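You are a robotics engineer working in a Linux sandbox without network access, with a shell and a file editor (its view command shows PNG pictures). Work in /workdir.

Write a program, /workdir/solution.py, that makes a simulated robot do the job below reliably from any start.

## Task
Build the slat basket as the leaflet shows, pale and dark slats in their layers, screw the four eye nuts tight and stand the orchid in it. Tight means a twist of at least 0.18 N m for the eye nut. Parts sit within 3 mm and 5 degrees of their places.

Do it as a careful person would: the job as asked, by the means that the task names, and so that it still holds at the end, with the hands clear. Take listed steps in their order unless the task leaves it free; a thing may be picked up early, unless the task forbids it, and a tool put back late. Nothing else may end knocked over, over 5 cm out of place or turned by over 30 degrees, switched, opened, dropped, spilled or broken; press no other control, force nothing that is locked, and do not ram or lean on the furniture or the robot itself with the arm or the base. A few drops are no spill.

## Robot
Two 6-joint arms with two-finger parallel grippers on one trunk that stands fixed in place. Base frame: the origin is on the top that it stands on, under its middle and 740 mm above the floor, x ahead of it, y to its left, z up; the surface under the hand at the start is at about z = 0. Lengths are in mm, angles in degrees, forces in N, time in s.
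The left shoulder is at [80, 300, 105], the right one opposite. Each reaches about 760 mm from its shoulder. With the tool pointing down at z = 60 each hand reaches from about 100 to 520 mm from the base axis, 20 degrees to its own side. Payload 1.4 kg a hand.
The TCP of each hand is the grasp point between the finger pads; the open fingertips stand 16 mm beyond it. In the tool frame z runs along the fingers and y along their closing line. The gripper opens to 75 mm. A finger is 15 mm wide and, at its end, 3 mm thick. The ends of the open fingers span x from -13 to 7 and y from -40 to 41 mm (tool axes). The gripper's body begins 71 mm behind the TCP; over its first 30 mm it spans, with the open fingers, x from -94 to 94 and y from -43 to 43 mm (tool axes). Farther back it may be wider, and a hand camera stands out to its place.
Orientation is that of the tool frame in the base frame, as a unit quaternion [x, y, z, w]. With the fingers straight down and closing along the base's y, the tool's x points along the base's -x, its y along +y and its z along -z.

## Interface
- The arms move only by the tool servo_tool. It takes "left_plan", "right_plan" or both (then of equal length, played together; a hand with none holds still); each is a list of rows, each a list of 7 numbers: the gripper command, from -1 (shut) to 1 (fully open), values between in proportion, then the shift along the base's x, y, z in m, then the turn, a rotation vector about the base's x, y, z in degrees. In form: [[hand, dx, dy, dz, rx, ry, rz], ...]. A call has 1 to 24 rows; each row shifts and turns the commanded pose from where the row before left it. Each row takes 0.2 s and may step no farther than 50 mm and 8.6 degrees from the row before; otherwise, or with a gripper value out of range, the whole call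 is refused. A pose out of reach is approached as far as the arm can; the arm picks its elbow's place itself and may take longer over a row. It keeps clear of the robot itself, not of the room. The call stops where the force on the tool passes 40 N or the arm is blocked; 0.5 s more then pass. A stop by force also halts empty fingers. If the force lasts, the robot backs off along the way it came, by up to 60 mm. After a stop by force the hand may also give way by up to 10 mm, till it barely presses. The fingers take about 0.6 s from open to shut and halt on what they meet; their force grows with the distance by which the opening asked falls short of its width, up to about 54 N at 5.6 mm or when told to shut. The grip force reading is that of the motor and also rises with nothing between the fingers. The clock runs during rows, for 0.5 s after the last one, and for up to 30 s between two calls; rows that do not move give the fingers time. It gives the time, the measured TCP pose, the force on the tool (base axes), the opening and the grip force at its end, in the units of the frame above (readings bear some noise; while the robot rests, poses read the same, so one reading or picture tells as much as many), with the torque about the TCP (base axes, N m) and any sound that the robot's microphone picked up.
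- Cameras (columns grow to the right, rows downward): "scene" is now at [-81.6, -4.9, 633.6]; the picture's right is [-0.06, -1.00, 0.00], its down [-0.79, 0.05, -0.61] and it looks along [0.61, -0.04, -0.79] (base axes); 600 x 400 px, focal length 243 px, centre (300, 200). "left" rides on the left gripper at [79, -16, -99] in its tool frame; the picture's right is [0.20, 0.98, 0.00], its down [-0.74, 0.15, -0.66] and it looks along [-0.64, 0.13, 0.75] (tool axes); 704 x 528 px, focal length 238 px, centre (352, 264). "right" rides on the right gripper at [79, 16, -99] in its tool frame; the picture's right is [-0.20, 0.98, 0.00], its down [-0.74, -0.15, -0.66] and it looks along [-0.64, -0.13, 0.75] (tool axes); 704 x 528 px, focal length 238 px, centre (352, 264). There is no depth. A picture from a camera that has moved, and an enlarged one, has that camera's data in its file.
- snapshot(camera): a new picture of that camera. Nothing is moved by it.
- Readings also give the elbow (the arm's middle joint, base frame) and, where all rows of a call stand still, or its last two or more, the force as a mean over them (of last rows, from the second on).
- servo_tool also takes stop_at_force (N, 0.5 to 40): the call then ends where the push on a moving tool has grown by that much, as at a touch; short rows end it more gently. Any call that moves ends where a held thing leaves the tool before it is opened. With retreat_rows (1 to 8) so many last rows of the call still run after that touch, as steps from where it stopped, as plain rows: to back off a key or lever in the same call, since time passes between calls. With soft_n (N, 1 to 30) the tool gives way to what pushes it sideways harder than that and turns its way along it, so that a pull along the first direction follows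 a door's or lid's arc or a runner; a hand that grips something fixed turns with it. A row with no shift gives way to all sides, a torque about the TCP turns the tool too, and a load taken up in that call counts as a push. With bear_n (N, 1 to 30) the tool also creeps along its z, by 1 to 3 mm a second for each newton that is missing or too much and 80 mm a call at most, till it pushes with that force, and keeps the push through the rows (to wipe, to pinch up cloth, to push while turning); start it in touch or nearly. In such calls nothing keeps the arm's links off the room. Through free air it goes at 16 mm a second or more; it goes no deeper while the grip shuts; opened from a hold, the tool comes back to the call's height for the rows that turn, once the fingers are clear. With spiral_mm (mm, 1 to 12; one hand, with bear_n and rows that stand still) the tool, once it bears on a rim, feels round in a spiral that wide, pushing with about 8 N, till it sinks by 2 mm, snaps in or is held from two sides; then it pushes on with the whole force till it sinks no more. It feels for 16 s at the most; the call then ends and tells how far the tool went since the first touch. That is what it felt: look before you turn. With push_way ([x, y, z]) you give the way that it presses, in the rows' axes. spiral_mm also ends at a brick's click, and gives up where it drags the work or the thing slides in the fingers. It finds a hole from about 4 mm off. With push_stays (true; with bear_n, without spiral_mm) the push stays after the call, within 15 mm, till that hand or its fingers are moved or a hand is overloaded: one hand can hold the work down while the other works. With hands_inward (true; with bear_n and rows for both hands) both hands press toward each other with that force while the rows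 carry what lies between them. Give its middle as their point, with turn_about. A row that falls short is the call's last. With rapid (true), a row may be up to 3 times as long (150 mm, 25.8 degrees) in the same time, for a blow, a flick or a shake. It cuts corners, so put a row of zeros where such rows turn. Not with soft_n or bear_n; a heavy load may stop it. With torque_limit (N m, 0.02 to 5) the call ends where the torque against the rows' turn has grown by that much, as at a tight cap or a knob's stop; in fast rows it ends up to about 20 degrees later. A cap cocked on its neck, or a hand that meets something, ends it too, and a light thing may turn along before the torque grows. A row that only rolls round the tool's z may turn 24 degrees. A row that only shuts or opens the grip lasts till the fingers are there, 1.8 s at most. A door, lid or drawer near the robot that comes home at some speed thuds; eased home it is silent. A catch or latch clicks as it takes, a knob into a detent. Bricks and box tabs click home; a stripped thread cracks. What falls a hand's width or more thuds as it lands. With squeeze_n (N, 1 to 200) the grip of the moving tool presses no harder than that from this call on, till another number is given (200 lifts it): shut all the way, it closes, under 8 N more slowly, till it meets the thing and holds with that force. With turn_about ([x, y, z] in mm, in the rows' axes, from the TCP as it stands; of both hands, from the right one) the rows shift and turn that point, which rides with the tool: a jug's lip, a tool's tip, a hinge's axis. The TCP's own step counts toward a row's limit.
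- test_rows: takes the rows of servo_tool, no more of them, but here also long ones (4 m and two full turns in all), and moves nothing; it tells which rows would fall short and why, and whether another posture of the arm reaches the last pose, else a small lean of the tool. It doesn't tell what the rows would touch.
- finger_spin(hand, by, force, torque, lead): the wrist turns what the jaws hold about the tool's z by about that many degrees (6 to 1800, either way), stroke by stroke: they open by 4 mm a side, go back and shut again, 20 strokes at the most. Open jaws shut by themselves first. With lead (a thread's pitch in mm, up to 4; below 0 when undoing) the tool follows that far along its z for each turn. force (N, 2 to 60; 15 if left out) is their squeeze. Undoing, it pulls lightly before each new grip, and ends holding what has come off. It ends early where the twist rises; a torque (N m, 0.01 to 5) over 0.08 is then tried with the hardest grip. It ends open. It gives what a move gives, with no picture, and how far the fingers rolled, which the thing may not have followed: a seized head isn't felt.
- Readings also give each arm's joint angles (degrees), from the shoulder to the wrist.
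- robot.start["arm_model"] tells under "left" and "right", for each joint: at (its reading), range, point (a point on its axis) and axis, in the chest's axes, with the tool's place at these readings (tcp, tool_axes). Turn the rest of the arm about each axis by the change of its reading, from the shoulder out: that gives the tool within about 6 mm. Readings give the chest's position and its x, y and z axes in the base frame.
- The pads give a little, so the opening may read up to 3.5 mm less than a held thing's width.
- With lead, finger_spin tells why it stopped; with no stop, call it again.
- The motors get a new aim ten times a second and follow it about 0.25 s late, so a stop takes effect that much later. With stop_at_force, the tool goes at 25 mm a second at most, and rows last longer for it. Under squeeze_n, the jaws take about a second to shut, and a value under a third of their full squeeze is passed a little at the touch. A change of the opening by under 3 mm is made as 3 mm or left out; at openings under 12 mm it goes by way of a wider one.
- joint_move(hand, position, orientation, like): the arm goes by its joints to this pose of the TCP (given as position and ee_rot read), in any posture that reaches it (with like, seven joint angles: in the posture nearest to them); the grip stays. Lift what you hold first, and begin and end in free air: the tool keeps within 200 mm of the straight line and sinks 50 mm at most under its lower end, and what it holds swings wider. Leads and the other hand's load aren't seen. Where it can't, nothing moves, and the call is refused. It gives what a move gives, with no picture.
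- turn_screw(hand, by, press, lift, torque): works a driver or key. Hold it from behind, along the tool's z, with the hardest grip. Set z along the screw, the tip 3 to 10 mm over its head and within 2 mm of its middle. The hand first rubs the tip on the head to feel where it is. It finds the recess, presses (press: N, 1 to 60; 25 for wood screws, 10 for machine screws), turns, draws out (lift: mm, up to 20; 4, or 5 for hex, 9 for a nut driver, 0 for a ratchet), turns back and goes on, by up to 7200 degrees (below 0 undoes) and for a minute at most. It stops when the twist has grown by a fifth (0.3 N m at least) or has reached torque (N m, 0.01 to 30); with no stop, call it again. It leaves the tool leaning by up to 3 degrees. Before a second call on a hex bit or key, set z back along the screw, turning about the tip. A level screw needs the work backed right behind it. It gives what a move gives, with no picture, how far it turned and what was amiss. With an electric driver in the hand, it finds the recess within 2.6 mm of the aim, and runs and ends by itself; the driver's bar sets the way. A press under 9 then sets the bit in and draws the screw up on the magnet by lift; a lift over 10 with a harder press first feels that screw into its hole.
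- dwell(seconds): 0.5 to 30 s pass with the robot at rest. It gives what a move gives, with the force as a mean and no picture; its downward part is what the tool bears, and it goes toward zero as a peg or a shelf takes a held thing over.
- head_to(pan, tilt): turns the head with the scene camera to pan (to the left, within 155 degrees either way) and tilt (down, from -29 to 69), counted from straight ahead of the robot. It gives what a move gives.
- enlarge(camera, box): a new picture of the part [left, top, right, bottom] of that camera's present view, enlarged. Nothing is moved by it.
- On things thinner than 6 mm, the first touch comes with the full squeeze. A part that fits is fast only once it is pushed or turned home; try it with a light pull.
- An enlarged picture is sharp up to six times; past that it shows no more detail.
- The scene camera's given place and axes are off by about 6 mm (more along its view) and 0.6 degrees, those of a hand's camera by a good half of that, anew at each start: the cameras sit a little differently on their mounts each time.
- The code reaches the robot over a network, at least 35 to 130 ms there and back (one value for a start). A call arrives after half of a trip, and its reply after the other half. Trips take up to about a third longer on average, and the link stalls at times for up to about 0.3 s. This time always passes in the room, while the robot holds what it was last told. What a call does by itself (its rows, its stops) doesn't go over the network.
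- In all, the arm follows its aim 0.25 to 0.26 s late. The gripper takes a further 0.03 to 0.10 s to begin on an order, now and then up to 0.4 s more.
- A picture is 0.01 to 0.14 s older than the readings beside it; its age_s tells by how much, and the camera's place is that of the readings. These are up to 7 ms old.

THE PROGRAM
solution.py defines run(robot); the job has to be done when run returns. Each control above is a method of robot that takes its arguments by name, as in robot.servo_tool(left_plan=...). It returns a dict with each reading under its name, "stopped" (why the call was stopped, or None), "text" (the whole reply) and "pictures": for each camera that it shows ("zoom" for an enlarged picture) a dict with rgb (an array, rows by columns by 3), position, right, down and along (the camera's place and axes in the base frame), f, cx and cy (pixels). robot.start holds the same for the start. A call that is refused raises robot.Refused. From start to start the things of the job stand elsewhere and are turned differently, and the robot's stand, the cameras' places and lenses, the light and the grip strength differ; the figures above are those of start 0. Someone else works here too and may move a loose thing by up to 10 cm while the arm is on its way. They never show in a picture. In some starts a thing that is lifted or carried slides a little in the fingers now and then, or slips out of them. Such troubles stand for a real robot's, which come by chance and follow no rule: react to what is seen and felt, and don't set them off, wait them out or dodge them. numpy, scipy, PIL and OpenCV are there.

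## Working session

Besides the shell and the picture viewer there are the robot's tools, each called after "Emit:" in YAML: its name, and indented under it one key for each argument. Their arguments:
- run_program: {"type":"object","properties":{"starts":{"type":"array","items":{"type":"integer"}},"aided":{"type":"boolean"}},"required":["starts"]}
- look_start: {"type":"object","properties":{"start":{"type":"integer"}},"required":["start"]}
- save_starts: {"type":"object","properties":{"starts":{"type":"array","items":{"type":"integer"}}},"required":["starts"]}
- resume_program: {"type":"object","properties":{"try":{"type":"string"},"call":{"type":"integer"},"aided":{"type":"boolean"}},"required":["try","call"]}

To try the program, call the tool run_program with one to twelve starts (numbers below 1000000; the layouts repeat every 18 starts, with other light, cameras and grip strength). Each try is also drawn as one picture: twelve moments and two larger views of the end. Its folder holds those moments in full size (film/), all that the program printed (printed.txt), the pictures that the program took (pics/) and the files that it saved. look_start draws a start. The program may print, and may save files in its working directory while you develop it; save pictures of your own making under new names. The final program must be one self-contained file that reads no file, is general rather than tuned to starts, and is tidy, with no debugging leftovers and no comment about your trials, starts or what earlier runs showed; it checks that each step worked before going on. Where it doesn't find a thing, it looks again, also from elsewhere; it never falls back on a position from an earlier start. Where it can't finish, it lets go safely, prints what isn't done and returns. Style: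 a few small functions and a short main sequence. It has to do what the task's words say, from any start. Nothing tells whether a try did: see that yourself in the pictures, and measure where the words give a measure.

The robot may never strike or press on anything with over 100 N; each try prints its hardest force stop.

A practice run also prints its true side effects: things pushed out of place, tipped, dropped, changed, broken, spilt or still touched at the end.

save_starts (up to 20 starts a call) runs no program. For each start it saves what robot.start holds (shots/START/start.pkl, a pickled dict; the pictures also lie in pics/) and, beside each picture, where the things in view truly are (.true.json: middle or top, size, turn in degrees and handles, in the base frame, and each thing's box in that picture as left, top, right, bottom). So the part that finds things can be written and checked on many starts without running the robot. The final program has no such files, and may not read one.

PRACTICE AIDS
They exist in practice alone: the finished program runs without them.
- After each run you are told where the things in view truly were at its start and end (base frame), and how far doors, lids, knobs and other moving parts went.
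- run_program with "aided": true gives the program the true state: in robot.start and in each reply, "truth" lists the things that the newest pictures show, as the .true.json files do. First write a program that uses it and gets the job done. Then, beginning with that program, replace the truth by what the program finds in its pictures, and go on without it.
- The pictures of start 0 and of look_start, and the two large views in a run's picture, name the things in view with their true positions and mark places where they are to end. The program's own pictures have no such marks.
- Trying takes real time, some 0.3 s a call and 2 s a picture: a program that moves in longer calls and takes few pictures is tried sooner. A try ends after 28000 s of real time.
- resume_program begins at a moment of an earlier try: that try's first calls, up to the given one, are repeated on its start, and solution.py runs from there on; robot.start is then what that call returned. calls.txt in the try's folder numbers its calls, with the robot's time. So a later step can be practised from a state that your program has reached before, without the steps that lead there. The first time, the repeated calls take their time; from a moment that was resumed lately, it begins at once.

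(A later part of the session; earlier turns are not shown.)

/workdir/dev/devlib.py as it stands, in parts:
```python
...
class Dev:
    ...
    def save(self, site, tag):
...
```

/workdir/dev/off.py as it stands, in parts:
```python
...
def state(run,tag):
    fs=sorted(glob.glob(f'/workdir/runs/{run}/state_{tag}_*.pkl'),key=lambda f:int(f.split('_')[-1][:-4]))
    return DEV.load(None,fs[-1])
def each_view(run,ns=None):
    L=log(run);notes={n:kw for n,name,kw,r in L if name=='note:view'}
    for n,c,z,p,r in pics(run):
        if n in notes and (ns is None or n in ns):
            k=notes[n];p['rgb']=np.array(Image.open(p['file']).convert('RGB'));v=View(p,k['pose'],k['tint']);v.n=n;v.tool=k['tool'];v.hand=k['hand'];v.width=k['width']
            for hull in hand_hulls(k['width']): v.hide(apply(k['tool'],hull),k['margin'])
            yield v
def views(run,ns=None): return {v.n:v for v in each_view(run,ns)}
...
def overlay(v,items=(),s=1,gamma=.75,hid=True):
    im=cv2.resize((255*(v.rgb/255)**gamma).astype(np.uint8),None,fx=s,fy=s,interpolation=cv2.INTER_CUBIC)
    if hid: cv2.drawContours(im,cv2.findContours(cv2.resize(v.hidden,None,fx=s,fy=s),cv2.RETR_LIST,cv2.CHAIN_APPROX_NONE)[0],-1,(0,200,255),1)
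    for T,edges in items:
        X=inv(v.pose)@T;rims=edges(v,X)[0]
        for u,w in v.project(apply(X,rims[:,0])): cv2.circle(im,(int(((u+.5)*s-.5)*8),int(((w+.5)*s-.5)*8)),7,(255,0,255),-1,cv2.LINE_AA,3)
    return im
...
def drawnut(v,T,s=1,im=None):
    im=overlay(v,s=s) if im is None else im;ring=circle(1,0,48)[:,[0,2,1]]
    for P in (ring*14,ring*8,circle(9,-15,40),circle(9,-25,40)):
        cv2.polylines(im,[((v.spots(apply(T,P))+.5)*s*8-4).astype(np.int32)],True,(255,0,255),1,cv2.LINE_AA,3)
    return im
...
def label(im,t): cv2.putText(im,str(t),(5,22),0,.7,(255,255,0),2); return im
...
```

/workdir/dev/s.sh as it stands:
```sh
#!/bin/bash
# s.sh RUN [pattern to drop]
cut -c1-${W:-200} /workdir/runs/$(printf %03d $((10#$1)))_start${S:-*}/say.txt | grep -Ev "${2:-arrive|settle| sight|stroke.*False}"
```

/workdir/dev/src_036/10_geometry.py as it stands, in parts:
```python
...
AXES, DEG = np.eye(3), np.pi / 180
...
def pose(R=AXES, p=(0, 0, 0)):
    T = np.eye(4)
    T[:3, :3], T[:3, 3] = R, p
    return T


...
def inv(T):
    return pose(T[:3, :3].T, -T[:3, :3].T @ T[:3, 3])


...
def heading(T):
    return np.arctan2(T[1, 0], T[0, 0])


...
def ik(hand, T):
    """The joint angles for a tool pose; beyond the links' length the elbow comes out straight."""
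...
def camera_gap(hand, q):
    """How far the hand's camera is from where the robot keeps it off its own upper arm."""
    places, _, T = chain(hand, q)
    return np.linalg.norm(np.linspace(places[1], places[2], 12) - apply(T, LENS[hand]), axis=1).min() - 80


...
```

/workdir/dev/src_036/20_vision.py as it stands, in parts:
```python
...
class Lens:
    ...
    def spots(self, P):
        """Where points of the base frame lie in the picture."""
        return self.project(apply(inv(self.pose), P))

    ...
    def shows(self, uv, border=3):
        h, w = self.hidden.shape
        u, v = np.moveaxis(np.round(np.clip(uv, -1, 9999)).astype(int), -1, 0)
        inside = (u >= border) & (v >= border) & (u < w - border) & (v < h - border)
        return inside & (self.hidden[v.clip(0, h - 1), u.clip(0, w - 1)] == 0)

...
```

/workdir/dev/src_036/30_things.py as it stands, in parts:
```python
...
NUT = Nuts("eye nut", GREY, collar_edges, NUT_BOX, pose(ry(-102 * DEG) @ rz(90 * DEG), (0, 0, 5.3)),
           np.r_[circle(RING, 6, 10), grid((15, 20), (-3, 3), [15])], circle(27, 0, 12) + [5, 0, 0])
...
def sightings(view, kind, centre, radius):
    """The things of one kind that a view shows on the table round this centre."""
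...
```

View /tmp/a.png

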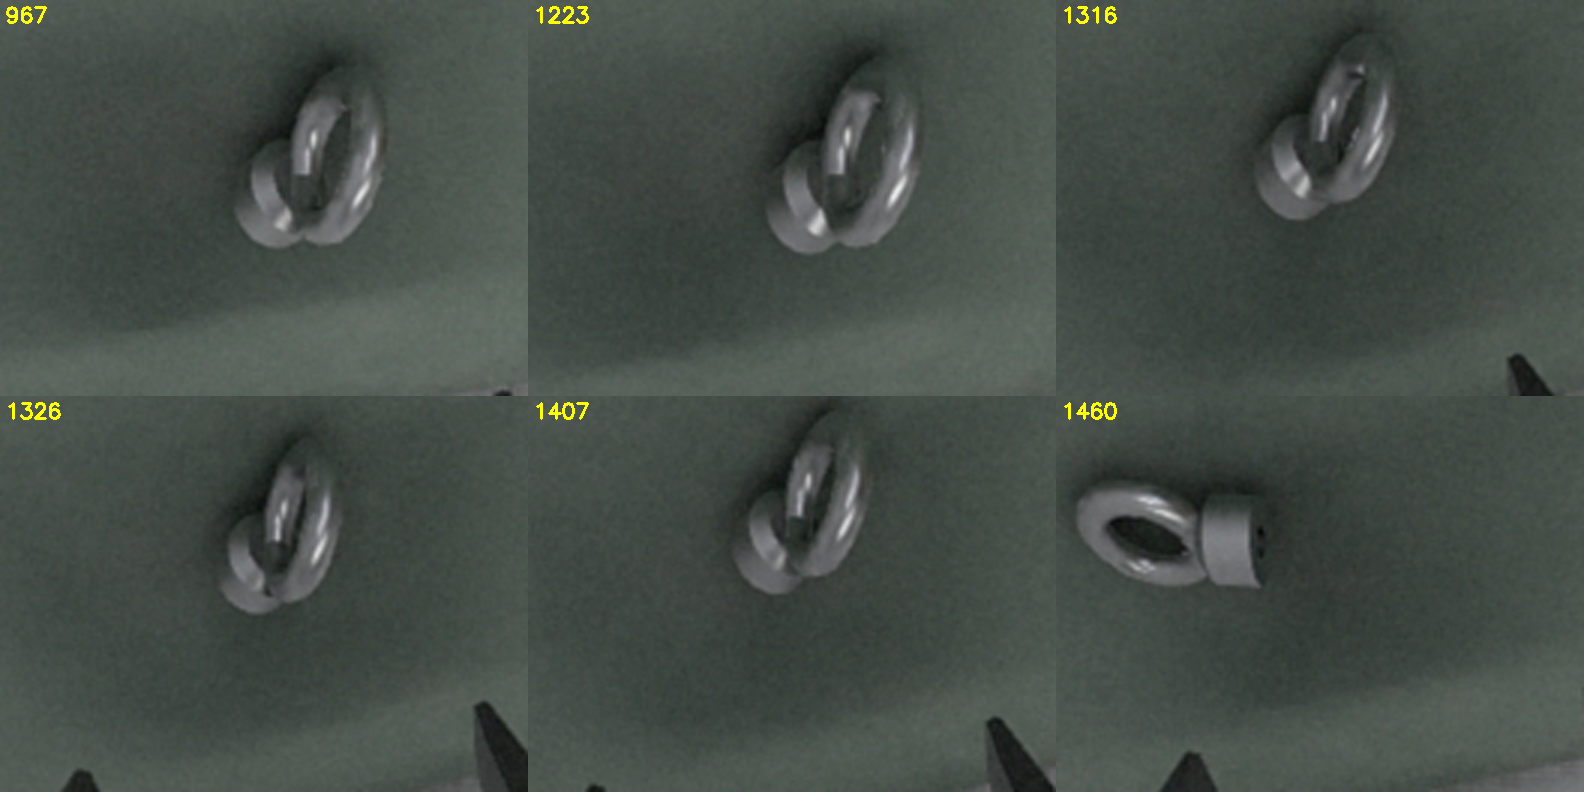

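```bash
cd /workdir/dev; cat > /tmp/a.py <<'E'
import sys; sys.path.insert(0,'/workdir/dev'); from off import *
for n,name,kw,r in log('036_start50'):
    if n>1620 and 'truth' in r:
        t=[t for t in r['truth'] if 'orchid' in t['name']]
        if t and n<1700: print(n,t)
ims=[]
for v in each_view('036_start50',range(1629,1700)):
    c=np.array([[492,-472,27.]]); u=v.spots(c)[0].astype(int); d=np.linalg.norm(v.pose[:3,3]-c)
    if v.shows(v.spots(c),20)[0] and d<650:
        h=int(130*v.f/d); im=np.pad(overlay(v,hid=False),((h,h),(h,h),(0,0)))
        ims.append(label(cv2.resize(im[u[1]:u[1]+2*h,u[0]:u[0]+2*h],(400,400),interpolation=cv2.INTER_CUBIC),v.n))
ims=ims[:12]+[np.zeros((400,400,3),np.uint8)]*(-len(ims[:12])%4)
Image.fromarray(np.vstack([np.hstack(ims[i:i+4]) for i in range(0,len(ims),4)])).save('/tmp/a.png')
E
python3 /tmp/a.py
```

```text
1621 [{'name': 'basket orchid', 'centre': [548.0, -388.0, 72.0], 'size': [79.0, 52.0, 144.0], 'yaw': -168.0, 'tilt': 0, 'foot_top_z': [0.0, 144.0]}]
1622 [{'name': 'basket orchid', 'centre': [548.0, -388.0, 72.0], 'size': [79.0, 52.0, 144.0], 'yaw': -168.0, 'tilt': 0, 'foot_top_z': [0.0, 144.0]}]
1623 [{'name': 'basket orchid', 'centre': [548.0, -386.0, 72.0], 'size': [79.0, 52.0, 144.0], 'yaw': -170.0, 'tilt': 0, 'foot_top_z': [0.0, 144.0]}]
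1624 [{'name': 'basket orchid', 'centre': [548.0, -386.0, 72.0], 'size': [79.0, 52.0, 144.0], 'yaw': -170.0, 'tilt': 0, 'foot_top_z': [0.0, 144.0]}]
1625 [{'name': 'basket orchid', 'centre': [548.0, -386.0, 72.0], 'size': [79.0, 52.0, 144.0], 'yaw': -170.0, 'tilt': 0, 'foot_top_z': [0.0, 144.0]}]
1626 [{'name': 'basket orchid', 'centre': [548.0, -386.0, 72.0], 'size': [79.0, 52.0, 144.0], 'yaw': -170.0, 'tilt': 0, 'foot_top_z': [0.0, 144.0]}]
1627 [{'name': 'basket orchid', 'centre': [549.0, -385.0, 72.0], 'size': [79.0, 52.0, 144.0], 'yaw': -171.0, 'tilt': 1, 'foot_top_z': [0.0, 145.0]}]
1628 [{'name': 'basket orchid', 'centre': [538.0, -383.0, 73.0], 'size': [79.0, 52.0, 144.0], 'yaw': 168.0, 'tilt': 1, 'foot_top_z': [0.0, 145.0]}]
1629 [{'name': 'basket orchid', 'centre': [537.0, -383.0, 72.0], 'size': [79.0, 52.0, 144.0], 'yaw': 170.0, 'tilt': 0, 'foot_top_z': [0.0, 144.0]}]
1630 [{'name': 'basket orchid', 'centre': [492.0, -472.0, 27.0], 'size': [79.0, 52.0, 144.0], 'yaw': 158.0, 'tilt': 87, 'foot_top_z': [-18.0, 72.0]}]
1631 [{'name': 'basket orchid', 'centre': [492.0, -472.0, 27.0], 'size': [79.0, 52.0, 144.0], 'yaw': 158.0, 'tilt': 87, 'foot_top_z': [-18.0, 72.0]}]
1632 [{'name': 'basket orchid', 'centre': [492.0, -472.0, 27.0], 'size': [79.0, 52.0, 144.0], 'yaw': 158.0, 'tilt': 87, 'foot_top_z': [-18.0, 72.0]}]
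1633 [{'name': 'basket orchid', 'centre': [492.0, -472.0, 27.0], 'size': [79.0, 52.0, 144.0], 'yaw': 158.0, 'tilt': 87, 'foot_top_z': [-18.0, 72.0]}, {'name': 'stock orchid', 'centre': [672.0, 277.0, 118.0], 'size': [146.0, 88.0, 235.0], 'yaw': 25.0, 'tilt': 0, 'foot_top_z': [0.0, 235.0]}]
1634 [{'name': 'basket orchid', 'centre': [492.0, -472.0, 27.0], 'size': [79.0, 52.0, 144.0], 'yaw': 158.0, 'tilt': 87, 'foot_top_z': [-18.0, 72.0]}, {'name': 'stock orchid', 'centre': [672.0, 277.0, 118.0], 'size': [146.0, 88.0, 235.0], 'yaw': 25.0, 'tilt': 0, 'foot_top_z': [0.0, 235.0]}, {'name': 'stock orchid', 'centre': [659.0, 441.0, 118.0], 'size': [146.0, 88.0, 235.0], 'yaw': -70.0, 'tilt': 0, 'foot_top_z': [0.0, 235.0]}]
1635 [{'name': 'basket orchid', 'centre': [492.0, -472.0, 27.0], 'size': [79.0, 52.0, 144.0], 'yaw': 158.0, 'tilt': 87, 'foot_top_z': [-18.0, 72.0]}]
1636 [{'name': 'basket orchid', 'centre': [492.0, -472.0, 27.0], 'size': [79.0, 52.0, 144.0], 'yaw': 158.0, 'tilt': 87, 'foot_top_z': [-18.0, 72.0]}]
1637 [{'name': 'basket orchid', 'centre': [492.0, -472.0, 27.0], 'size': [79.0, 52.0, 144.0], 'yaw': 158.0, 'tilt': 87, 'foot_top_z': [-18.0, 72.0]}]
1638 [{'name': 'basket orchid', 'centre': [492.0, -472.0, 27.0], 'size': [79.0, 52.0, 144.0], 'yaw': 158.0, 'tilt': 87, 'foot_top_z': [-18.0, 72.0]}]
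1639 [{'name': 'basket orchid', 'centre': [492.0, -472.0, 27.0], 'size': [79.0, 52.0, 144.0], 'yaw': 158.0, 'tilt': 87, 'foot_top_z': [-18.0, 72.0]}]
1640 [{'name': 'basket orchid', 'centre': [492.0, -472.0, 27.0], 'size': [79.0, 52.0, 144.0], 'yaw': 158.0, 'tilt': 87, 'foot_top_z': [-18.0, 72.0]}]
1641 [{'name': 'basket orchid', 'centre': [492.0, -472.0, 27.0], 'size': [79.0, 52.0, 144.0], 'yaw': 158.0, 'tilt': 87, 'foot_top_z': [-18.0, 72.0]}]
1642 [{'name': 'basket orchid', 'centre': [492.0, -472.0, 27.0], 'size': [79.0, 52.0, 144.0], 'yaw': 158.0, 'tilt': 87, 'foot_top_z': [-18.0, 72.0]}]
1643 [{'name': 'basket orchid', 'centre': [492.0, -472.0, 27.0], 'size': [79.0, 52.0, 144.0], 'yaw': 158.0, 'tilt': 87, 'foot_top_z': [-18.0, 72.0]}]
1644 [{'name': 'basket orchid', 'centre': [492.0, -472.0, 27.0], 'size': [79.0, 52.0, 144.0], 'yaw': 158.0, 'tilt': 87, 'foot_top_z': [-18.0, 72.0]}]
1645 [{'name': 'basket orchid', 'centre': [492.0, -472.0, 27.0], 'size': [79.0, 52.0, 144.0], 'yaw': 158.0, 'tilt': 87, 'foot_top_z': [-18.0, 72.0]}]
1646 [{'name': 'basket orchid', 'centre': [492.0, -472.0, 27.0], 'size': [79.0, 52.0, 144.0], 'yaw': 158.0, 'tilt': 87, 'foot_top_z': [-18.0, 72.0]}]
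1647 [{'name': 'basket orchid', 'centre': [492.0, -472.0, 27.0], 'size': [79.0, 52.0, 144.0], 'yaw': 158.0, 'tilt': 87, 'foot_top_z': [-18.0, 72.0]}, {'name': 'stock orchid', 'centre': [672.0, 277.0, 118.0], 'size': [146.0, 88.0, 235.0], 'yaw': 25.0, 'tilt': 0, 'foot_top_z': [0.0, 235.0]}]
1648 [{'name': 'basket orchid', 'centre': [492.0, -472.0, 27.0], 'size': [79.0, 52.0, 144.0], 'yaw': 158.0, 'tilt': 87, 'foot_top_z': [-18.0, 72.0]}]
1649 [{'name': 'basket orchid', 'centre': [492.0, -472.0, 27.0], 'size': [79.0, 52.0, 144.0], 'yaw': 158.0, 'tilt': 87, 'foot_top_z': [-18.0, 72.0]}]
1650 [{'name': 'basket orchid', 'centre': [492.0, -472.0, 27.0], 'size': [79.0, 52.0, 144.0], 'yaw': 158.0, 'tilt': 87, 'foot_top_z': [-18.0, 72.0]}]
1651 [{'name': 'basket orchid', 'centre': [492.0, -472.0, 27.0], 'size': [79.0, 52.0, 144.0], 'yaw': 158.0, 'tilt': 87, 'foot_top_z': [-18.0, 72.0]}]
1652 [{'name': 'basket orchid', 'centre': [492.0, -472.0, 27.0], 'size': [79.0, 52.0, 144.0], 'yaw': 158.0, 'tilt': 87, 'foot_top_z': [-18.0, 72.0]}]
1653 [{'name': 'basket orchid', 'centre': [492.0, -472.0, 27.0], 'size': [79.0, 52.0, 144.0], 'yaw': 158.0, 'tilt': 87, 'foot_top_z': [-18.0, 72.0]}]
1654 [{'name': 'basket orchid', 'centre': [492.0, -472.0, 27.0], 'size': [79.0, 52.0, 144.0], 'yaw': 158.0, 'tilt': 87, 'foot_top_z': [-18.0, 72.0]}]
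1655 [{'name': 'basket orchid', 'centre': [492.0, -472.0, 27.0], 'size': [79.0, 52.0, 144.0], 'yaw': 158.0, 'tilt': 87, 'foot_top_z': [-18.0, 72.0]}]
1656 [{'name': 'basket orchid', 'centre': [492.0, -472.0, 27.0], 'size': [79.0, 52.0, 144.0], 'yaw': 158.0, 'tilt': 87, 'foot_top_z': [-18.0, 72.0]}]
1657 [{'name': 'basket orchid', 'centre': [492.0, -472.0, 27.0], 'size': [79.0, 52.0, 144.0], 'yaw': 158.0, 'tilt': 87, 'foot_top_z': [-18.0, 72.0]}]
1658 [{'name': 'basket orchid', 'centre': [492.0, -472.0, 27.0], 'size': [79.0, 52.0, 144.0], 'yaw': 158.0, 'tilt': 87, 'foot_top_z': [-18.0, 72.0]}]
1659 [{'name': 'basket orchid', 'centre': [492.0, -472.0, 27.0], 'size': [79.0, 52.0, 144.0], 'yaw': 158.0, 'tilt': 87, 'foot_top_z': [-18.0, 72.0]}]
1660 [{'name': 'basket orchid', 'centre': [492.0, -472.0, 27.0], 'size': [79.0, 52.0, 144.0], 'yaw': 158.0, 'tilt': 87, 'foot_top_z': [-18.0, 72.0]}]
1661 [{'name': 'basket orchid', 'centre': [492.0, -472.0, 27.0], 'size': [79.0, 52.0, 144.0], 'yaw': 158.0, 'tilt': 87, 'foot_top_z': [-18.0, 72.0]}]
1662 [{'name': 'basket orchid', 'centre': [492.0, -472.0, 27.0], 'size': [79.0, 52.0, 144.0], 'yaw': 158.0, 'tilt': 87, 'foot_top_z': [-18.0, 72.0]}]
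1663 [{'name': 'basket orchid', 'centre': [492.0, -472.0, 27.0], 'size': [79.0, 52.0, 144.0], 'yaw': 158.0, 'tilt': 87, 'foot_top_z': [-18.0, 72.0]}]
1664 [{'name': 'basket orchid', 'centre': [492.0, -472.0, 27.0], 'size': [79.0, 52.0, 144.0], 'yaw': 158.0, 'tilt': 87, 'foot_top_z': [-18.0, 72.0]}]
1665 [{'name': 'basket orchid', 'centre': [492.0, -472.0, 27.0], 'size': [79.0, 52.0, 144.0], 'yaw': 158.0, 'tilt': 87, 'foot_top_z': [-18.0, 72.0]}]
1666 [{'name': 'basket orchid', 'centre': [492.0, -472.0, 27.0], 'size': [79.0, 52.0, 144.0], 'yaw': 158.0, 'tilt': 87, 'foot_top_z': [-18.0, 72.0]}]
1667 [{'name': 'basket orchid', 'centre': [492.0, -472.0, 27.0], 'size': [79.0, 52.0, 144.0], 'yaw': 158.0, 'tilt': 87, 'foot_top_z': [-18.0, 72.0]}]
1668 [{'name': 'basket orchid', 'centre': [492.0, -472.0, 27.0], 'size': [79.0, 52.0, 144.0], 'yaw': 158.0, 'tilt': 87, 'foot_top_z': [-18.0, 72.0]}]
1669 [{'name': 'basket orchid', 'centre': [492.0, -472.0, 27.0], 'size': [79.0, 52.0, 144.0], 'yaw': 158.0, 'tilt': 87, 'foot_top_z': [-18.0, 72.0]}]
1670 [{'name': 'basket orchid', 'centre': [492.0, -472.0, 27.0], 'size': [79.0, 52.0, 144.0], 'yaw': 158.0, 'tilt': 87, 'foot_top_z': [-18.0, 72.0]}]
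1671 [{'name': 'basket orchid', 'centre': [492.0, -472.0, 27.0], 'size': [79.0, 52.0, 144.0], 'yaw': 158.0, 'tilt': 87, 'foot_top_z': [-18.0, 72.0]}]
1672 [{'name': 'basket orchid', 'centre': [492.0, -472.0, 27.0], 'size': [79.0, 52.0, 144.0], 'yaw': 158.0, 'tilt': 87, 'foot_top_z': [-18.0, 72.0]}]
1673 [{'name': 'basket orchid', 'centre': [492.0, -472.0, 27.0], 'size': [79.0, 52.0, 144.0], 'yaw': 158.0, 'tilt': 87, 'foot_top_z': [-18.0, 72.0]}]
1674 [{'name': 'basket orchid', 'centre': [492.0, -472.0, 27.0], 'size': [79.0, 52.0, 144.0], 'yaw': 158.0, 'tilt': 87, 'foot_top_z': [-18.0, 72.0]}]
1675 [{'name': 'basket orchid', 'centre': [492.0, -472.0, 27.0], 'size': [79.0, 52.0, 144.0], 'yaw': 158.0, 'tilt': 87, 'foot_top_z': [-18.0, 72.0]}]
1676 [{'name': 'basket orchid', 'centre': [492.0, -472.0, 27.0], 'size': [79.0, 52.0, 144.0], 'yaw': 158.0, 'tilt': 87, 'foot_top_z': [-18.0, 72.0]}]
1677 [{'name': 'basket orchid', 'centre': [492.0, -472.0, 27.0], 'size': [79.0, 52.0, 144.0], 'yaw': 158.0, 'tilt': 87, 'foot_top_z': [-18.0, 72.0]}]
1678 [{'name': 'basket orchid', 'centre': [492.0, -472.0, 27.0], 'size': [79.0, 52.0, 144.0], 'yaw': 158.0, 'tilt': 87, 'foot_top_z': [-18.0, 72.0]}]
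1679 [{'name': 'basket orchid', 'centre': [492.0, -472.0, 27.0], 'size': [79.0, 52.0, 144.0], 'yaw': 158.0, 'tilt': 87, 'foot_top_z': [-18.0, 72.0]}]
1680 [{'name': 'basket orchid', 'centre': [492.0, -472.0, 27.0], 'size': [79.0, 52.0, 144.0], 'yaw': 158.0, 'tilt': 87, 'foot_top_z': [-18.0, 72.0]}]
1681 [{'name': 'basket orchid', 'centre': [492.0, -472.0, 27.0], 'size': [79.0, 52.0, 144.0], 'yaw': 158.0, 'tilt': 87, 'foot_top_z': [-18.0, 72.0]}]
1682 [{'name': 'basket orchid', 'centre': [492.0, -472.0, 27.0], 'size': [79.0, 52.0, 144.0], 'yaw': 158.0, 'tilt': 87, 'foot_top_z': [-18.0, 72.0]}]
1683 [{'name': 'basket orchid', 'centre': [492.0, -472.0, 27.0], 'size': [79.0, 52.0, 144.0], 'yaw': 158.0, 'tilt': 87, 'foot_top_z': [-18.0, 72.0]}]
1684 [{'name': 'basket orchid', 'centre': [492.0, -472.0, 27.0], 'size': [79.0, 52.0, 144.0], 'yaw': 158.0, 'tilt': 87, 'foot_top_z': [-18.0, 72.0]}]
1685 [{'name': 'basket orchid', 'centre': [492.0, -472.0, 27.0], 'size': [79.0, 52.0, 144.0], 'yaw': 158.0, 'tilt': 87, 'foot_top_z': [-18.0, 72.0]}]
1686 [{'name': 'basket orchid', 'centre': [492.0, -472.0, 27.0], 'size': [79.0, 52.0, 144.0], 'yaw': 158.0, 'tilt': 87, 'foot_top_z': [-18.0, 72.0]}]
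1687 [{'name': 'basket orchid', 'centre': [492.0, -472.0, 27.0], 'size': [79.0, 52.0, 144.0], 'yaw': 158.0, 'tilt': 87, 'foot_top_z': [-18.0, 72.0]}]
1688 [{'name': 'basket orchid', 'centre': [492.0, -472.0, 27.0], 'size': [79.0, 52.0, 144.0], 'yaw': 158.0, 'tilt': 87, 'foot_top_z': [-18.0, 72.0]}]
1689 [{'name': 'basket orchid', 'centre': [492.0, -472.0, 27.0], 'size': [79.0, 52.0, 144.0], 'yaw': 158.0, 'tilt': 87, 'foot_top_z': [-18.0, 72.0]}]
1690 [{'name': 'basket orchid', 'centre': [492.0, -472.0, 27.0], 'size': [79.0, 52.0, 144.0], 'yaw': 158.0, 'tilt': 87, 'foot_top_z': [-18.0, 72.0]}]
1691 [{'name': 'basket orchid', 'centre': [492.0, -472.0, 27.0], 'size': [79.0, 52.0, 144.0], 'yaw': 158.0, 'tilt': 87, 'foot_top_z': [-18.0, 72.0]}]
1692 [{'name': 'basket orchid', 'centre': [492.0, -472.0, 27.0], 'size': [79.0, 52.0, 144.0], 'yaw': 158.0, 'tilt': 87, 'foot_top_z': [-18.0, 72.0]}]
1693 [{'name': 'basket orchid', 'centre': [492.0, -472.0, 27.0], 'size': [79.0, 52.0, 144.0], 'yaw': 158.0, 'tilt': 87, 'foot_top_z': [-18.0, 72.0]}]
1694 [{'name': 'basket orchid', 'centre': [492.0, -472.0, 27.0], 'size': [79.0, 52.0, 144.0], 'yaw': 158.0, 'tilt': 87, 'foot_top_z': [-18.0, 72.0]}]
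1695 [{'name': 'basket orchid', 'centre': [492.0, -472.0, 27.0], 'size': [79.0, 52.0, 144.0], 'yaw': 158.0, 'tilt': 87, 'foot_top_z': [-18.0, 72.0]}]
1696 [{'name': 'basket orchid', 'centre': [492.0, -472.0, 27.0], 'size': [79.0, 52.0, 144.0], 'yaw': 158.0, 'tilt': 87, 'foot_top_z': [-18.0, 72.0]}]
1697 [{'name': 'basket orchid', 'centre': [492.0, -472.0, 27.0], 'size': [79.0, 52.0, 144.0], 'yaw': 158.0, 'tilt': 87, 'foot_top_z': [-18.0, 72.0]}]
1698 [{'name': 'basket orchid', 'centre': [492.0, -472.0, 27.0], 'size': [79.0, 52.0, 144.0], 'yaw': 158.0, 'tilt': 87, 'foot_top_z': [-18.0, 72.0]}]
1699 [{'name': 'basket orchid', 'centre': [492.0, -472.0, 27.0], 'size': [79.0, 52.0, 144.0], 'yaw': 158.0, 'tilt': 87, 'foot_top_z': [-18.0, 72.0]}]
```

View /tmp/a.png

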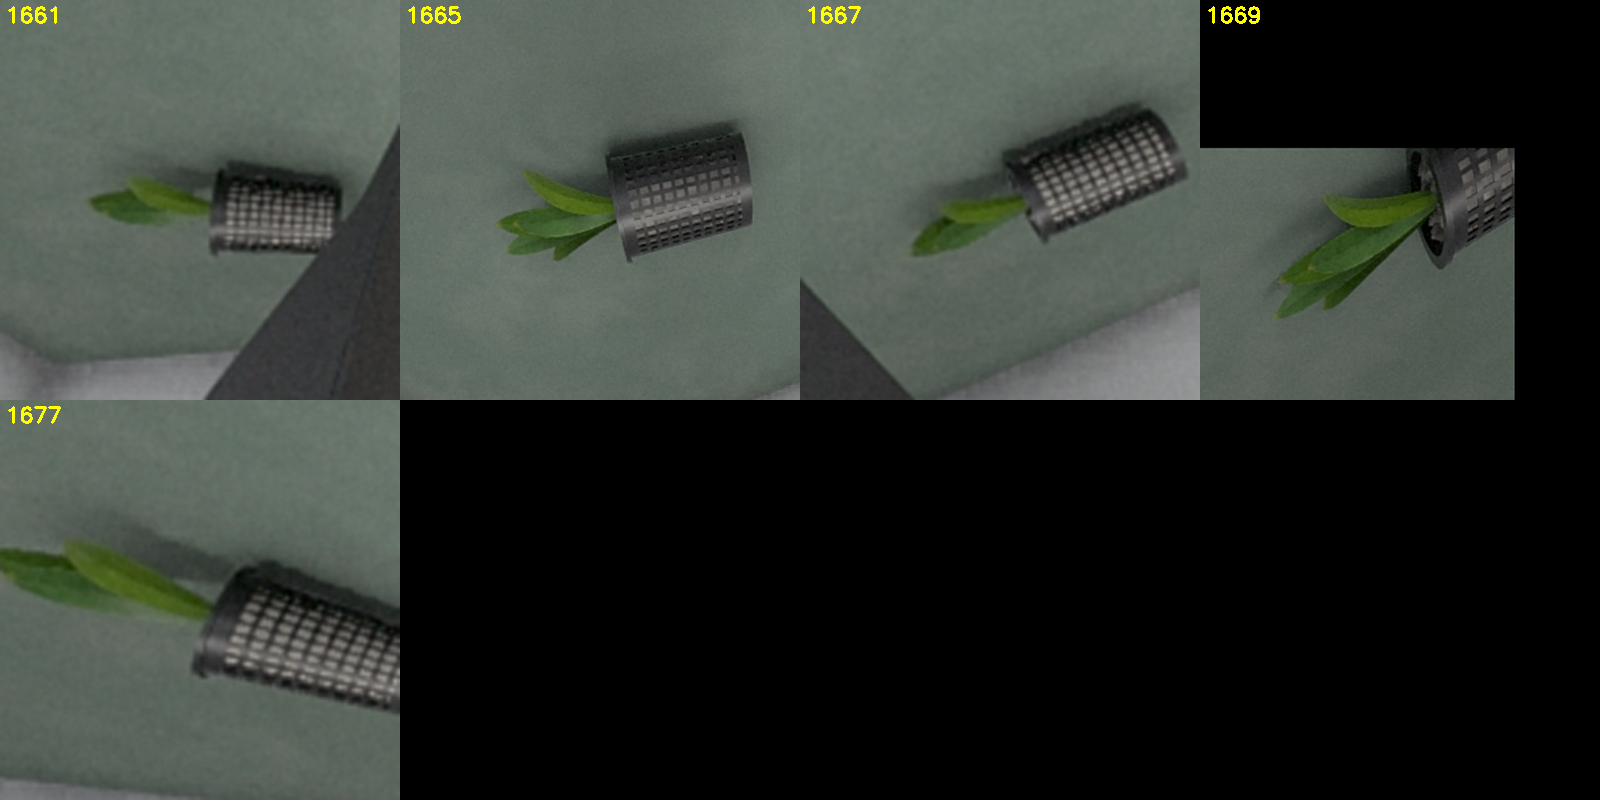

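```bash
cd /workdir/dev; cat > /tmp/a.py <<'E'
import sys; sys.path.insert(0,'/workdir/dev'); from off import *
for n,name,kw,r in log('036_start50'):
    if 1626<=n<=1631 and name=='servo_tool':
        P=np.array(kw.get('right_plan',kw.get('left_plan')))
        T=pose(Rot.from_quat(r['right_ee_rot']).as_matrix(),r['right_position'])
        print(n,list(kw),len(P),P[0,0],P[:,1:4].sum(0)*1000,r['right_position'],T[:3,2],r['right_width'],r['stopped'],r.get('sound'),r['right_contact_force'])
E
python3 /tmp/a.py; S=50 ./s.sh 36 xxx| awk -F'[][ ]' '$2>=1612 && $2<=1632'
```

```text
1626 ['right_plan'] 3 0.76 [0.6 0.1 1.3] [548.6, -381.4, 66.3] [ 0.49 -0.21 -0.85] 66.1 None None [-1.0, 0.2, -0.7]
1627 ['right_plan'] 3 -1.0 [0. 0. 0.] [549.1, -381.4, 66.5] [ 0.49 -0.2  -0.85] 50.4 None None [-1.7, 0.5, -0.4]
1628 ['right_plan'] 12 -1.0 [-28.4   9.5  51.9] [534.8, -378.7, 95.3] [ 0.49 -0.2  -0.85] 16.4 stopped in row 8 (right hand): the held thing left the tool; the commanded pose is now the measured one None [-0.8, -0.2, 0.7]
1629 ['right_plan'] 3 -0.18933333333333335 [0. 0. 0.] [534.7, -378.5, 95.5] [ 0.49 -0.2  -0.85] 30.2 None None [0.8, 0.0, -0.2]
1630 ['right_plan'] 14 -0.18933333333333335 [-341.   -82.7  128.4] [197.0, -463.6, 223.9] [ 0.17 -0.25 -0.95] 30.2 None None [1.7, -0.2, 1.4]
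1631 ['left_plan'] 8 0.22666666666666657 [  55.8 -145.7  -31.7] [197.0, -463.6, 223.8] [ 0.17 -0.25 -0.95] 30.2 None None [0.9, 0.3, 0.9]
[1612 3638s 4571r]    step 85.04 81.62 0.26 [-0.2 -0.2 -0.3] [-0.21  0.12  0.32] 27.2 None
[1613 3639s 4573r]    step 90.04 86.65 0.29 [-1.2 -2.5 -1.3] [-0.13  0.16  0.35] 27.2 None
[1614 3640s 4574r]    step 95.04 91.86 0.32 [-1.2 -1.8 -1.5] [-0.18  0.14  0.38] 27.2 None
[1615 3641s 4576r]    step 100.04 96.87 0.54 [-4.2 -7.  -4. ] [0.22 0.03 0.6 ] 27.4 None
[1615 3641s 4576r]  tight 1986.87 0.54
[1617 3644s 4578r] DONE screw on eye nut 4
[1617 3644s 4578r] saved 18 1617
[1617 3644s 4579r] move orchid right 1.83 [ 561.31 -383.44] [ 386.18 -102.6    35.8 ] [-4.31 74.16] 34.81 50.5 True
[1621 3654s 4585r]   seen [('orch', [561.0, -382.0], 0.93)]
[1621 3654s 4585r]  confirm 0.98 [-0.77  1.66 -0.42] 0.03 0.0
[1623 3658s 4586r]   arrive 1.89 [0.34 1.5  3.16]
[1624 3660s 4587r]   arrive 0.98 [-0.09  0.89  1.15]
[1625 3662s 4588r]   settle [-0.69 -0.18 -1.68] [-1.   0.1 -0.3]
[1626 3664s 4589r]   settle [ 0.08  0.12 -1.23] [-1.   0.2 -0.7]
[1627 3665s 4590r]  pick right [ 0.08  0.12 -1.23] 50.4
[1628 3668s 4591r] stop right stopped in row 8 (right hand): the held thing left the tool; the commanded pose is now the measured one
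[1628 3668s 4591r] TROUBLE the right arm was stopped: stopped in row 8 (right hand): the held thing left the tool; the commanded pose is now the measured one Traceback (most recent call last):
[1628 3668s 4591r] saved trouble 1628
```

```bash
cd /workdir/dev; S=62 ./s.sh 36 xxx| awk -F'[][ ]' '$2>=1069 && $2<=1077'; cat > /tmp/a.py <<'E'
import sys; sys.path.insert(0,'/workdir/dev'); from off import *
site=state('036_start62','17'); v=views('036_start62',[1069])[1069]
old=[t for t in site.things if t.kind is NUT][0]
f=site.sightings(v,[NUT],old.pose[:2,3],170)[0]
print(old.pose[:3,3],heading(old.pose@inv(NUT.rest))/DEG,f.pose[:3,3],heading(f.pose@inv(NUT.rest))/DEG, v.pose[:3,3])
for n,name,kw,r in log('036_start62'):
    if n in (0,30,100,139,1066,1070,1071,1072,1073,1074,1075,1076,1077,1078) and 'truth' in r: print(n,[(t['centre'],t['yaw'],t['tilt']) for t in r['truth'] if 'nut' in t['name'] and t['centre'][0]>490 and abs(t['centre'][1]+90)<60],r.get('right_position'),r.get('right_width'))
ims=[]
for T in (old.pose,f.pose):
    im=drawnut(v,T,s=6); u=(v.spots(T[None,:3,3])[0]*6).astype(int); ims.append(im[u[1]-300:u[1]+200,u[0]-300:u[0]+300])
Image.fromarray(np.hstack(ims)).save('/tmp/a.png')
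E
python3 /tmp/a.py
```

```text
[1069 2326s 3098r]   seen [('eye ', [527.0, -90.0], 0.62)]
[1069 2326s 3098r]  confirm 0.71 [3.49 2.78 0.  ] 5.3 1.79
[1071 2331s 3099r]   arrive 1.42 [-0.57  0.58  3.33]
[1072 2333s 3100r]   settle [ 0.79 -1.52  4.74] [-0.8 -1.   0.7]
[1073 2334s 3101r]   settle [ 0.48 -1.34  3.19] [2.  0.  2.7]
[1075 2337s 3103r]  pick right [ 0.39 -0.91  3.02] 5.5
[1077 2341s 3147r] move eye nut right 7.75 [526.57 -90.09] [ 357.96 -310.99    5.3 ] [ 0.   -6.52] 32.0 27.0 False
[523.08 -92.87   5.3 ] -91.49386002190529 [526.57 -90.09   5.3 ] -92.5640989480231 [ 505.08 -225.93  117.61]
0 [] [195.8, -522.0, 122.7] 75.0
30 [] [284.8, -299.4, 227.2] 75.0
100 [([514.0, -96.0, 7.0], 178.0, 102)] None None
139 [] None None
1066 [] [439.4, -181.2, 187.1] 75.0
1070 [] [519.7, -111.9, 78.3] 37.0
1071 [] [522.4, -102.1, 47.5] 37.0
1072 [] [524.0, -98.4, 22.5] 37.0
1073 [] [523.7, -98.2, 20.9] 37.0
1074 [] [523.6, -97.8, 20.8] 37.0
1075 [] [525.4, -94.6, 23.9] 5.5
1076 [] [524.0, -95.0, 17.1] 36.5
1077 [] [520.2, -106.0, 64.1] 36.5
1078 [] [520.7, -106.4, 65.6] 75.0
```

View /tmp/a.png

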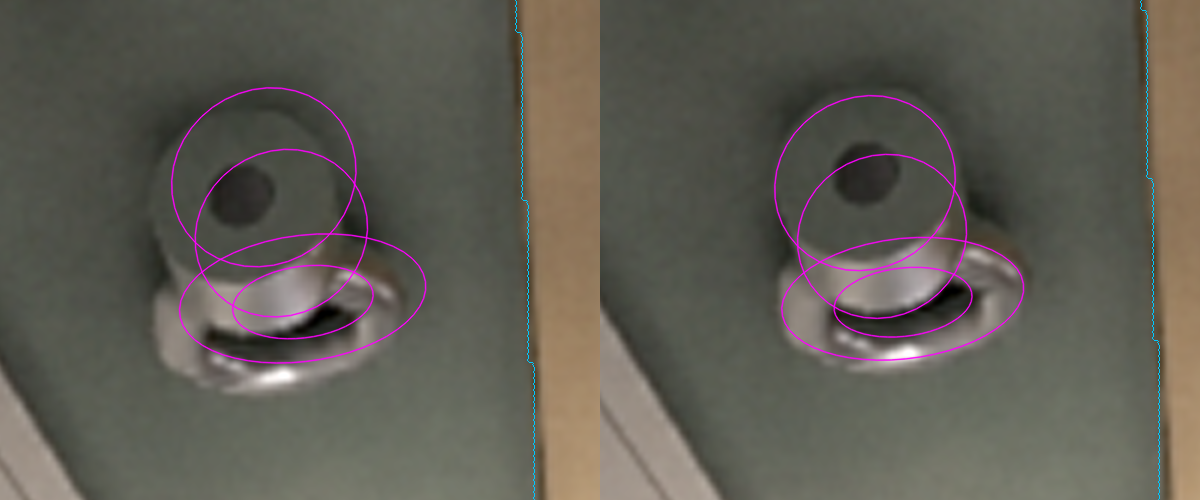

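```bash
cd /workdir/dev; grep -h -A3 "TROUBLE" /workdir/runs/036_start{51,52,53,54,61,63,64,65,66,67}/say.txt | grep TROUBLE | cut -c1-130 | sed 's/Traceback.*//' | sort | uniq -c | sort -k2 | head -40; cat > /tmp/a.py <<'E'
import sys; sys.path.insert(0,'/workdir/dev'); from off import *
for run in sorted(os.path.basename(d) for d in glob.glob('/workdir/runs/036_*')):
    for n,name,kw,r in log(run):
        if name=='servo_tool' and 'out of reach' in r['text']:
            hand=[k for k in kw if 'plan' in k][0][:-5]; T=pose(Rot.from_quat(r[hand+'_ee_rot']).as_matrix(),r[hand+'_position']); q=ik(hand,T)
            print(run[4:],n,hand,len(kw[hand+'_plan']),[l for l in r['text'].split('\n') if 'out of reach' in l][0].split('can: ')[1][:120],(q/DEG).round(),T[:3,3].round(),round(camera_gap(hand,q)))
E
python3 /tmp/a.py
```

```text
      1 [1005 2222s 3020r] TROUBLE no eye nut can be gripped 
      1 [1006 2230s 3030r] TROUBLE no eye nut can be gripped 
      1 [1065 2347s 3162r] TROUBLE no eye nut can be gripped 
      1 [1102 2392s 3118r] TROUBLE no eye nut can be gripped 
      1 [1102 2392s 3128r] TROUBLE no eye nut can be gripped 
      1 [1123 2464s 3305r] TROUBLE no eye nut can be gripped 
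      1 [1160 2516s 3267r] TROUBLE no eye nut can be gripped 
      1 [1181 2584s 3448r] TROUBLE no eye nut can be gripped 
      1 [1211 2730s 3459r] TROUBLE no clear way was found for the left arm 
      1 [1218 2639s 3414r] TROUBLE no eye nut can be gripped 
      1 [1238 2732s 3453r] TROUBLE no clear way was found for the right arm 
      1 [1239 2708s 3608r] TROUBLE no eye nut can be gripped 
      1 [1266 2802s 3762r] TROUBLE the right arm was stopped: stopped in row 7 (right hand): the held thing left the tool; the commanded p
      1 [1276 2765s 3581r] TROUBLE no eye nut can be gripped 
      1 [1334 2890s 3731r] TROUBLE no eye nut can be gripped 
      1 [1356 3213s 4301r] TROUBLE no eye nut could be fetched 
      1 [1427 3506s 4651r] TROUBLE no eye nut can be gripped 
      1 [1486 3624s 4759r] TROUBLE no eye nut can be gripped 
      1 [1544 3735s 4855r] TROUBLE no eye nut can be gripped 
      1 [1602 3846s 4957r] TROUBLE no eye nut can be gripped 
      1 [208 374s 644r] TROUBLE the left arm was stopped: its way is out of reach 
      1 [325 682s 1181r] TROUBLE the right arm was stopped: stopped in row 10 (right hand): the force on the tool changed by as much as wa
      1 [334 654s 1120r] TROUBLE the right arm was stopped: its way is out of reach 
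      1 [362 776s 1380r] TROUBLE the left arm was stopped: its way is out of reach 
      1 [421 926s 1781r] TROUBLE the left arm was stopped: its way is out of reach 
      1 [428 959s 1849r] TROUBLE the left arm was stopped: its way is out of reach 
      1 [552 1208s 2180r] TROUBLE the left arm was stopped: its way is out of reach 
      1 [587 1322s 2030r] TROUBLE the right arm was stopped: stopped in row 11 (right hand): the held thing left the tool; the commanded p
      1 [588 1223s 1976r] TROUBLE a slat stuck on its way down the rods 
      1 [624 1393s 2333r] TROUBLE the right arm was stopped: stopped in row 4 (right hand): the held thing left the tool; the commanded po
      1 [984 2221s 2921r] TROUBLE the left arm was stopped: stopped in row 9 (left hand): the held thing left the tool; the commanded pose
start51 428 left 6 row 3 (row 3: the arm would meet the robot's body; short by 4.0 mm and 0.0 degrees) [ 38. -44. 156.  27. 106.  23.] [243. 194.  48.] 20
start52 334 right 7 row 2 (row 2: joint 4 at its end (1 is at the shoulder); short by 5.0 mm and 1.0 degrees) [ 38.  18.  75.  88.  83. -54.] [ 322. -114.  162.] 123
start52 335 right 8 row 1 (row 1: joint 4 at its end (1 is at the shoulder); short by 4.0 mm and 0.0 degrees) [ 38.  17.  75.  87.  83. -54.] [ 322. -114.  163.] 123
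start62 1101 right 24 row 10 (row 10: joint 4 at its end (1 is at the shoulder); short by 3.0 mm and 0.0 degrees) [ 17.  55.  31.  86.  59. -71.] [ 521. -110.   98.] 170
start62 1104 right 24 row 8 (row 8: joint 4 at its end (1 is at the shoulder); short by 4.0 mm and 0.0 degrees) [ 16.  56.  29.  88.  59. -71.] [ 519. -111.   93.] 164
start66 362 left 11 row 10 (row 10: the arm would meet the robot's body; short by 15.0 mm and 2.0 degrees) [ 21. -42. 143.  69. 116.  66.] [187. 290.  75.] 32
start66 421 left 11 row 10 (row 10: the arm would meet the robot's body; short by 16.0 mm and 2.0 degrees) [ 21. -41. 142.  70. 115.  68.] [187. 288.  76.] 35
start66 552 left 2 row 1 (row 1: the arm would meet the robot's body; short by 8.0 mm and 2.0 degrees) [ 17. -42. 144.  65. 110.  60.] [189. 281.  67.] 33
start66 1357 right 23 row 20 (row 20: joint 4 at its end (1 is at the shoulder); short by 6.0 mm and 0.0 degrees) [ -0.  19.  73.  88.  56. -83.] [ 411. -245.  170.] 180
start66 1428 right 23 row 18 (row 18: joint 4 at its end (1 is at the shoulder); short by 5.0 mm and 0.0 degrees) [  1.  19.  72.  87.  64. -82.] [ 411. -261.  163.] 180
start67 208 left 19 row 16 (row 16: the arm would meet the robot's body; short by 4.0 mm and 0.0 degrees) [ 68. -48. 145.  70. 127.  74.] [164. 219.  80.] 20
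```

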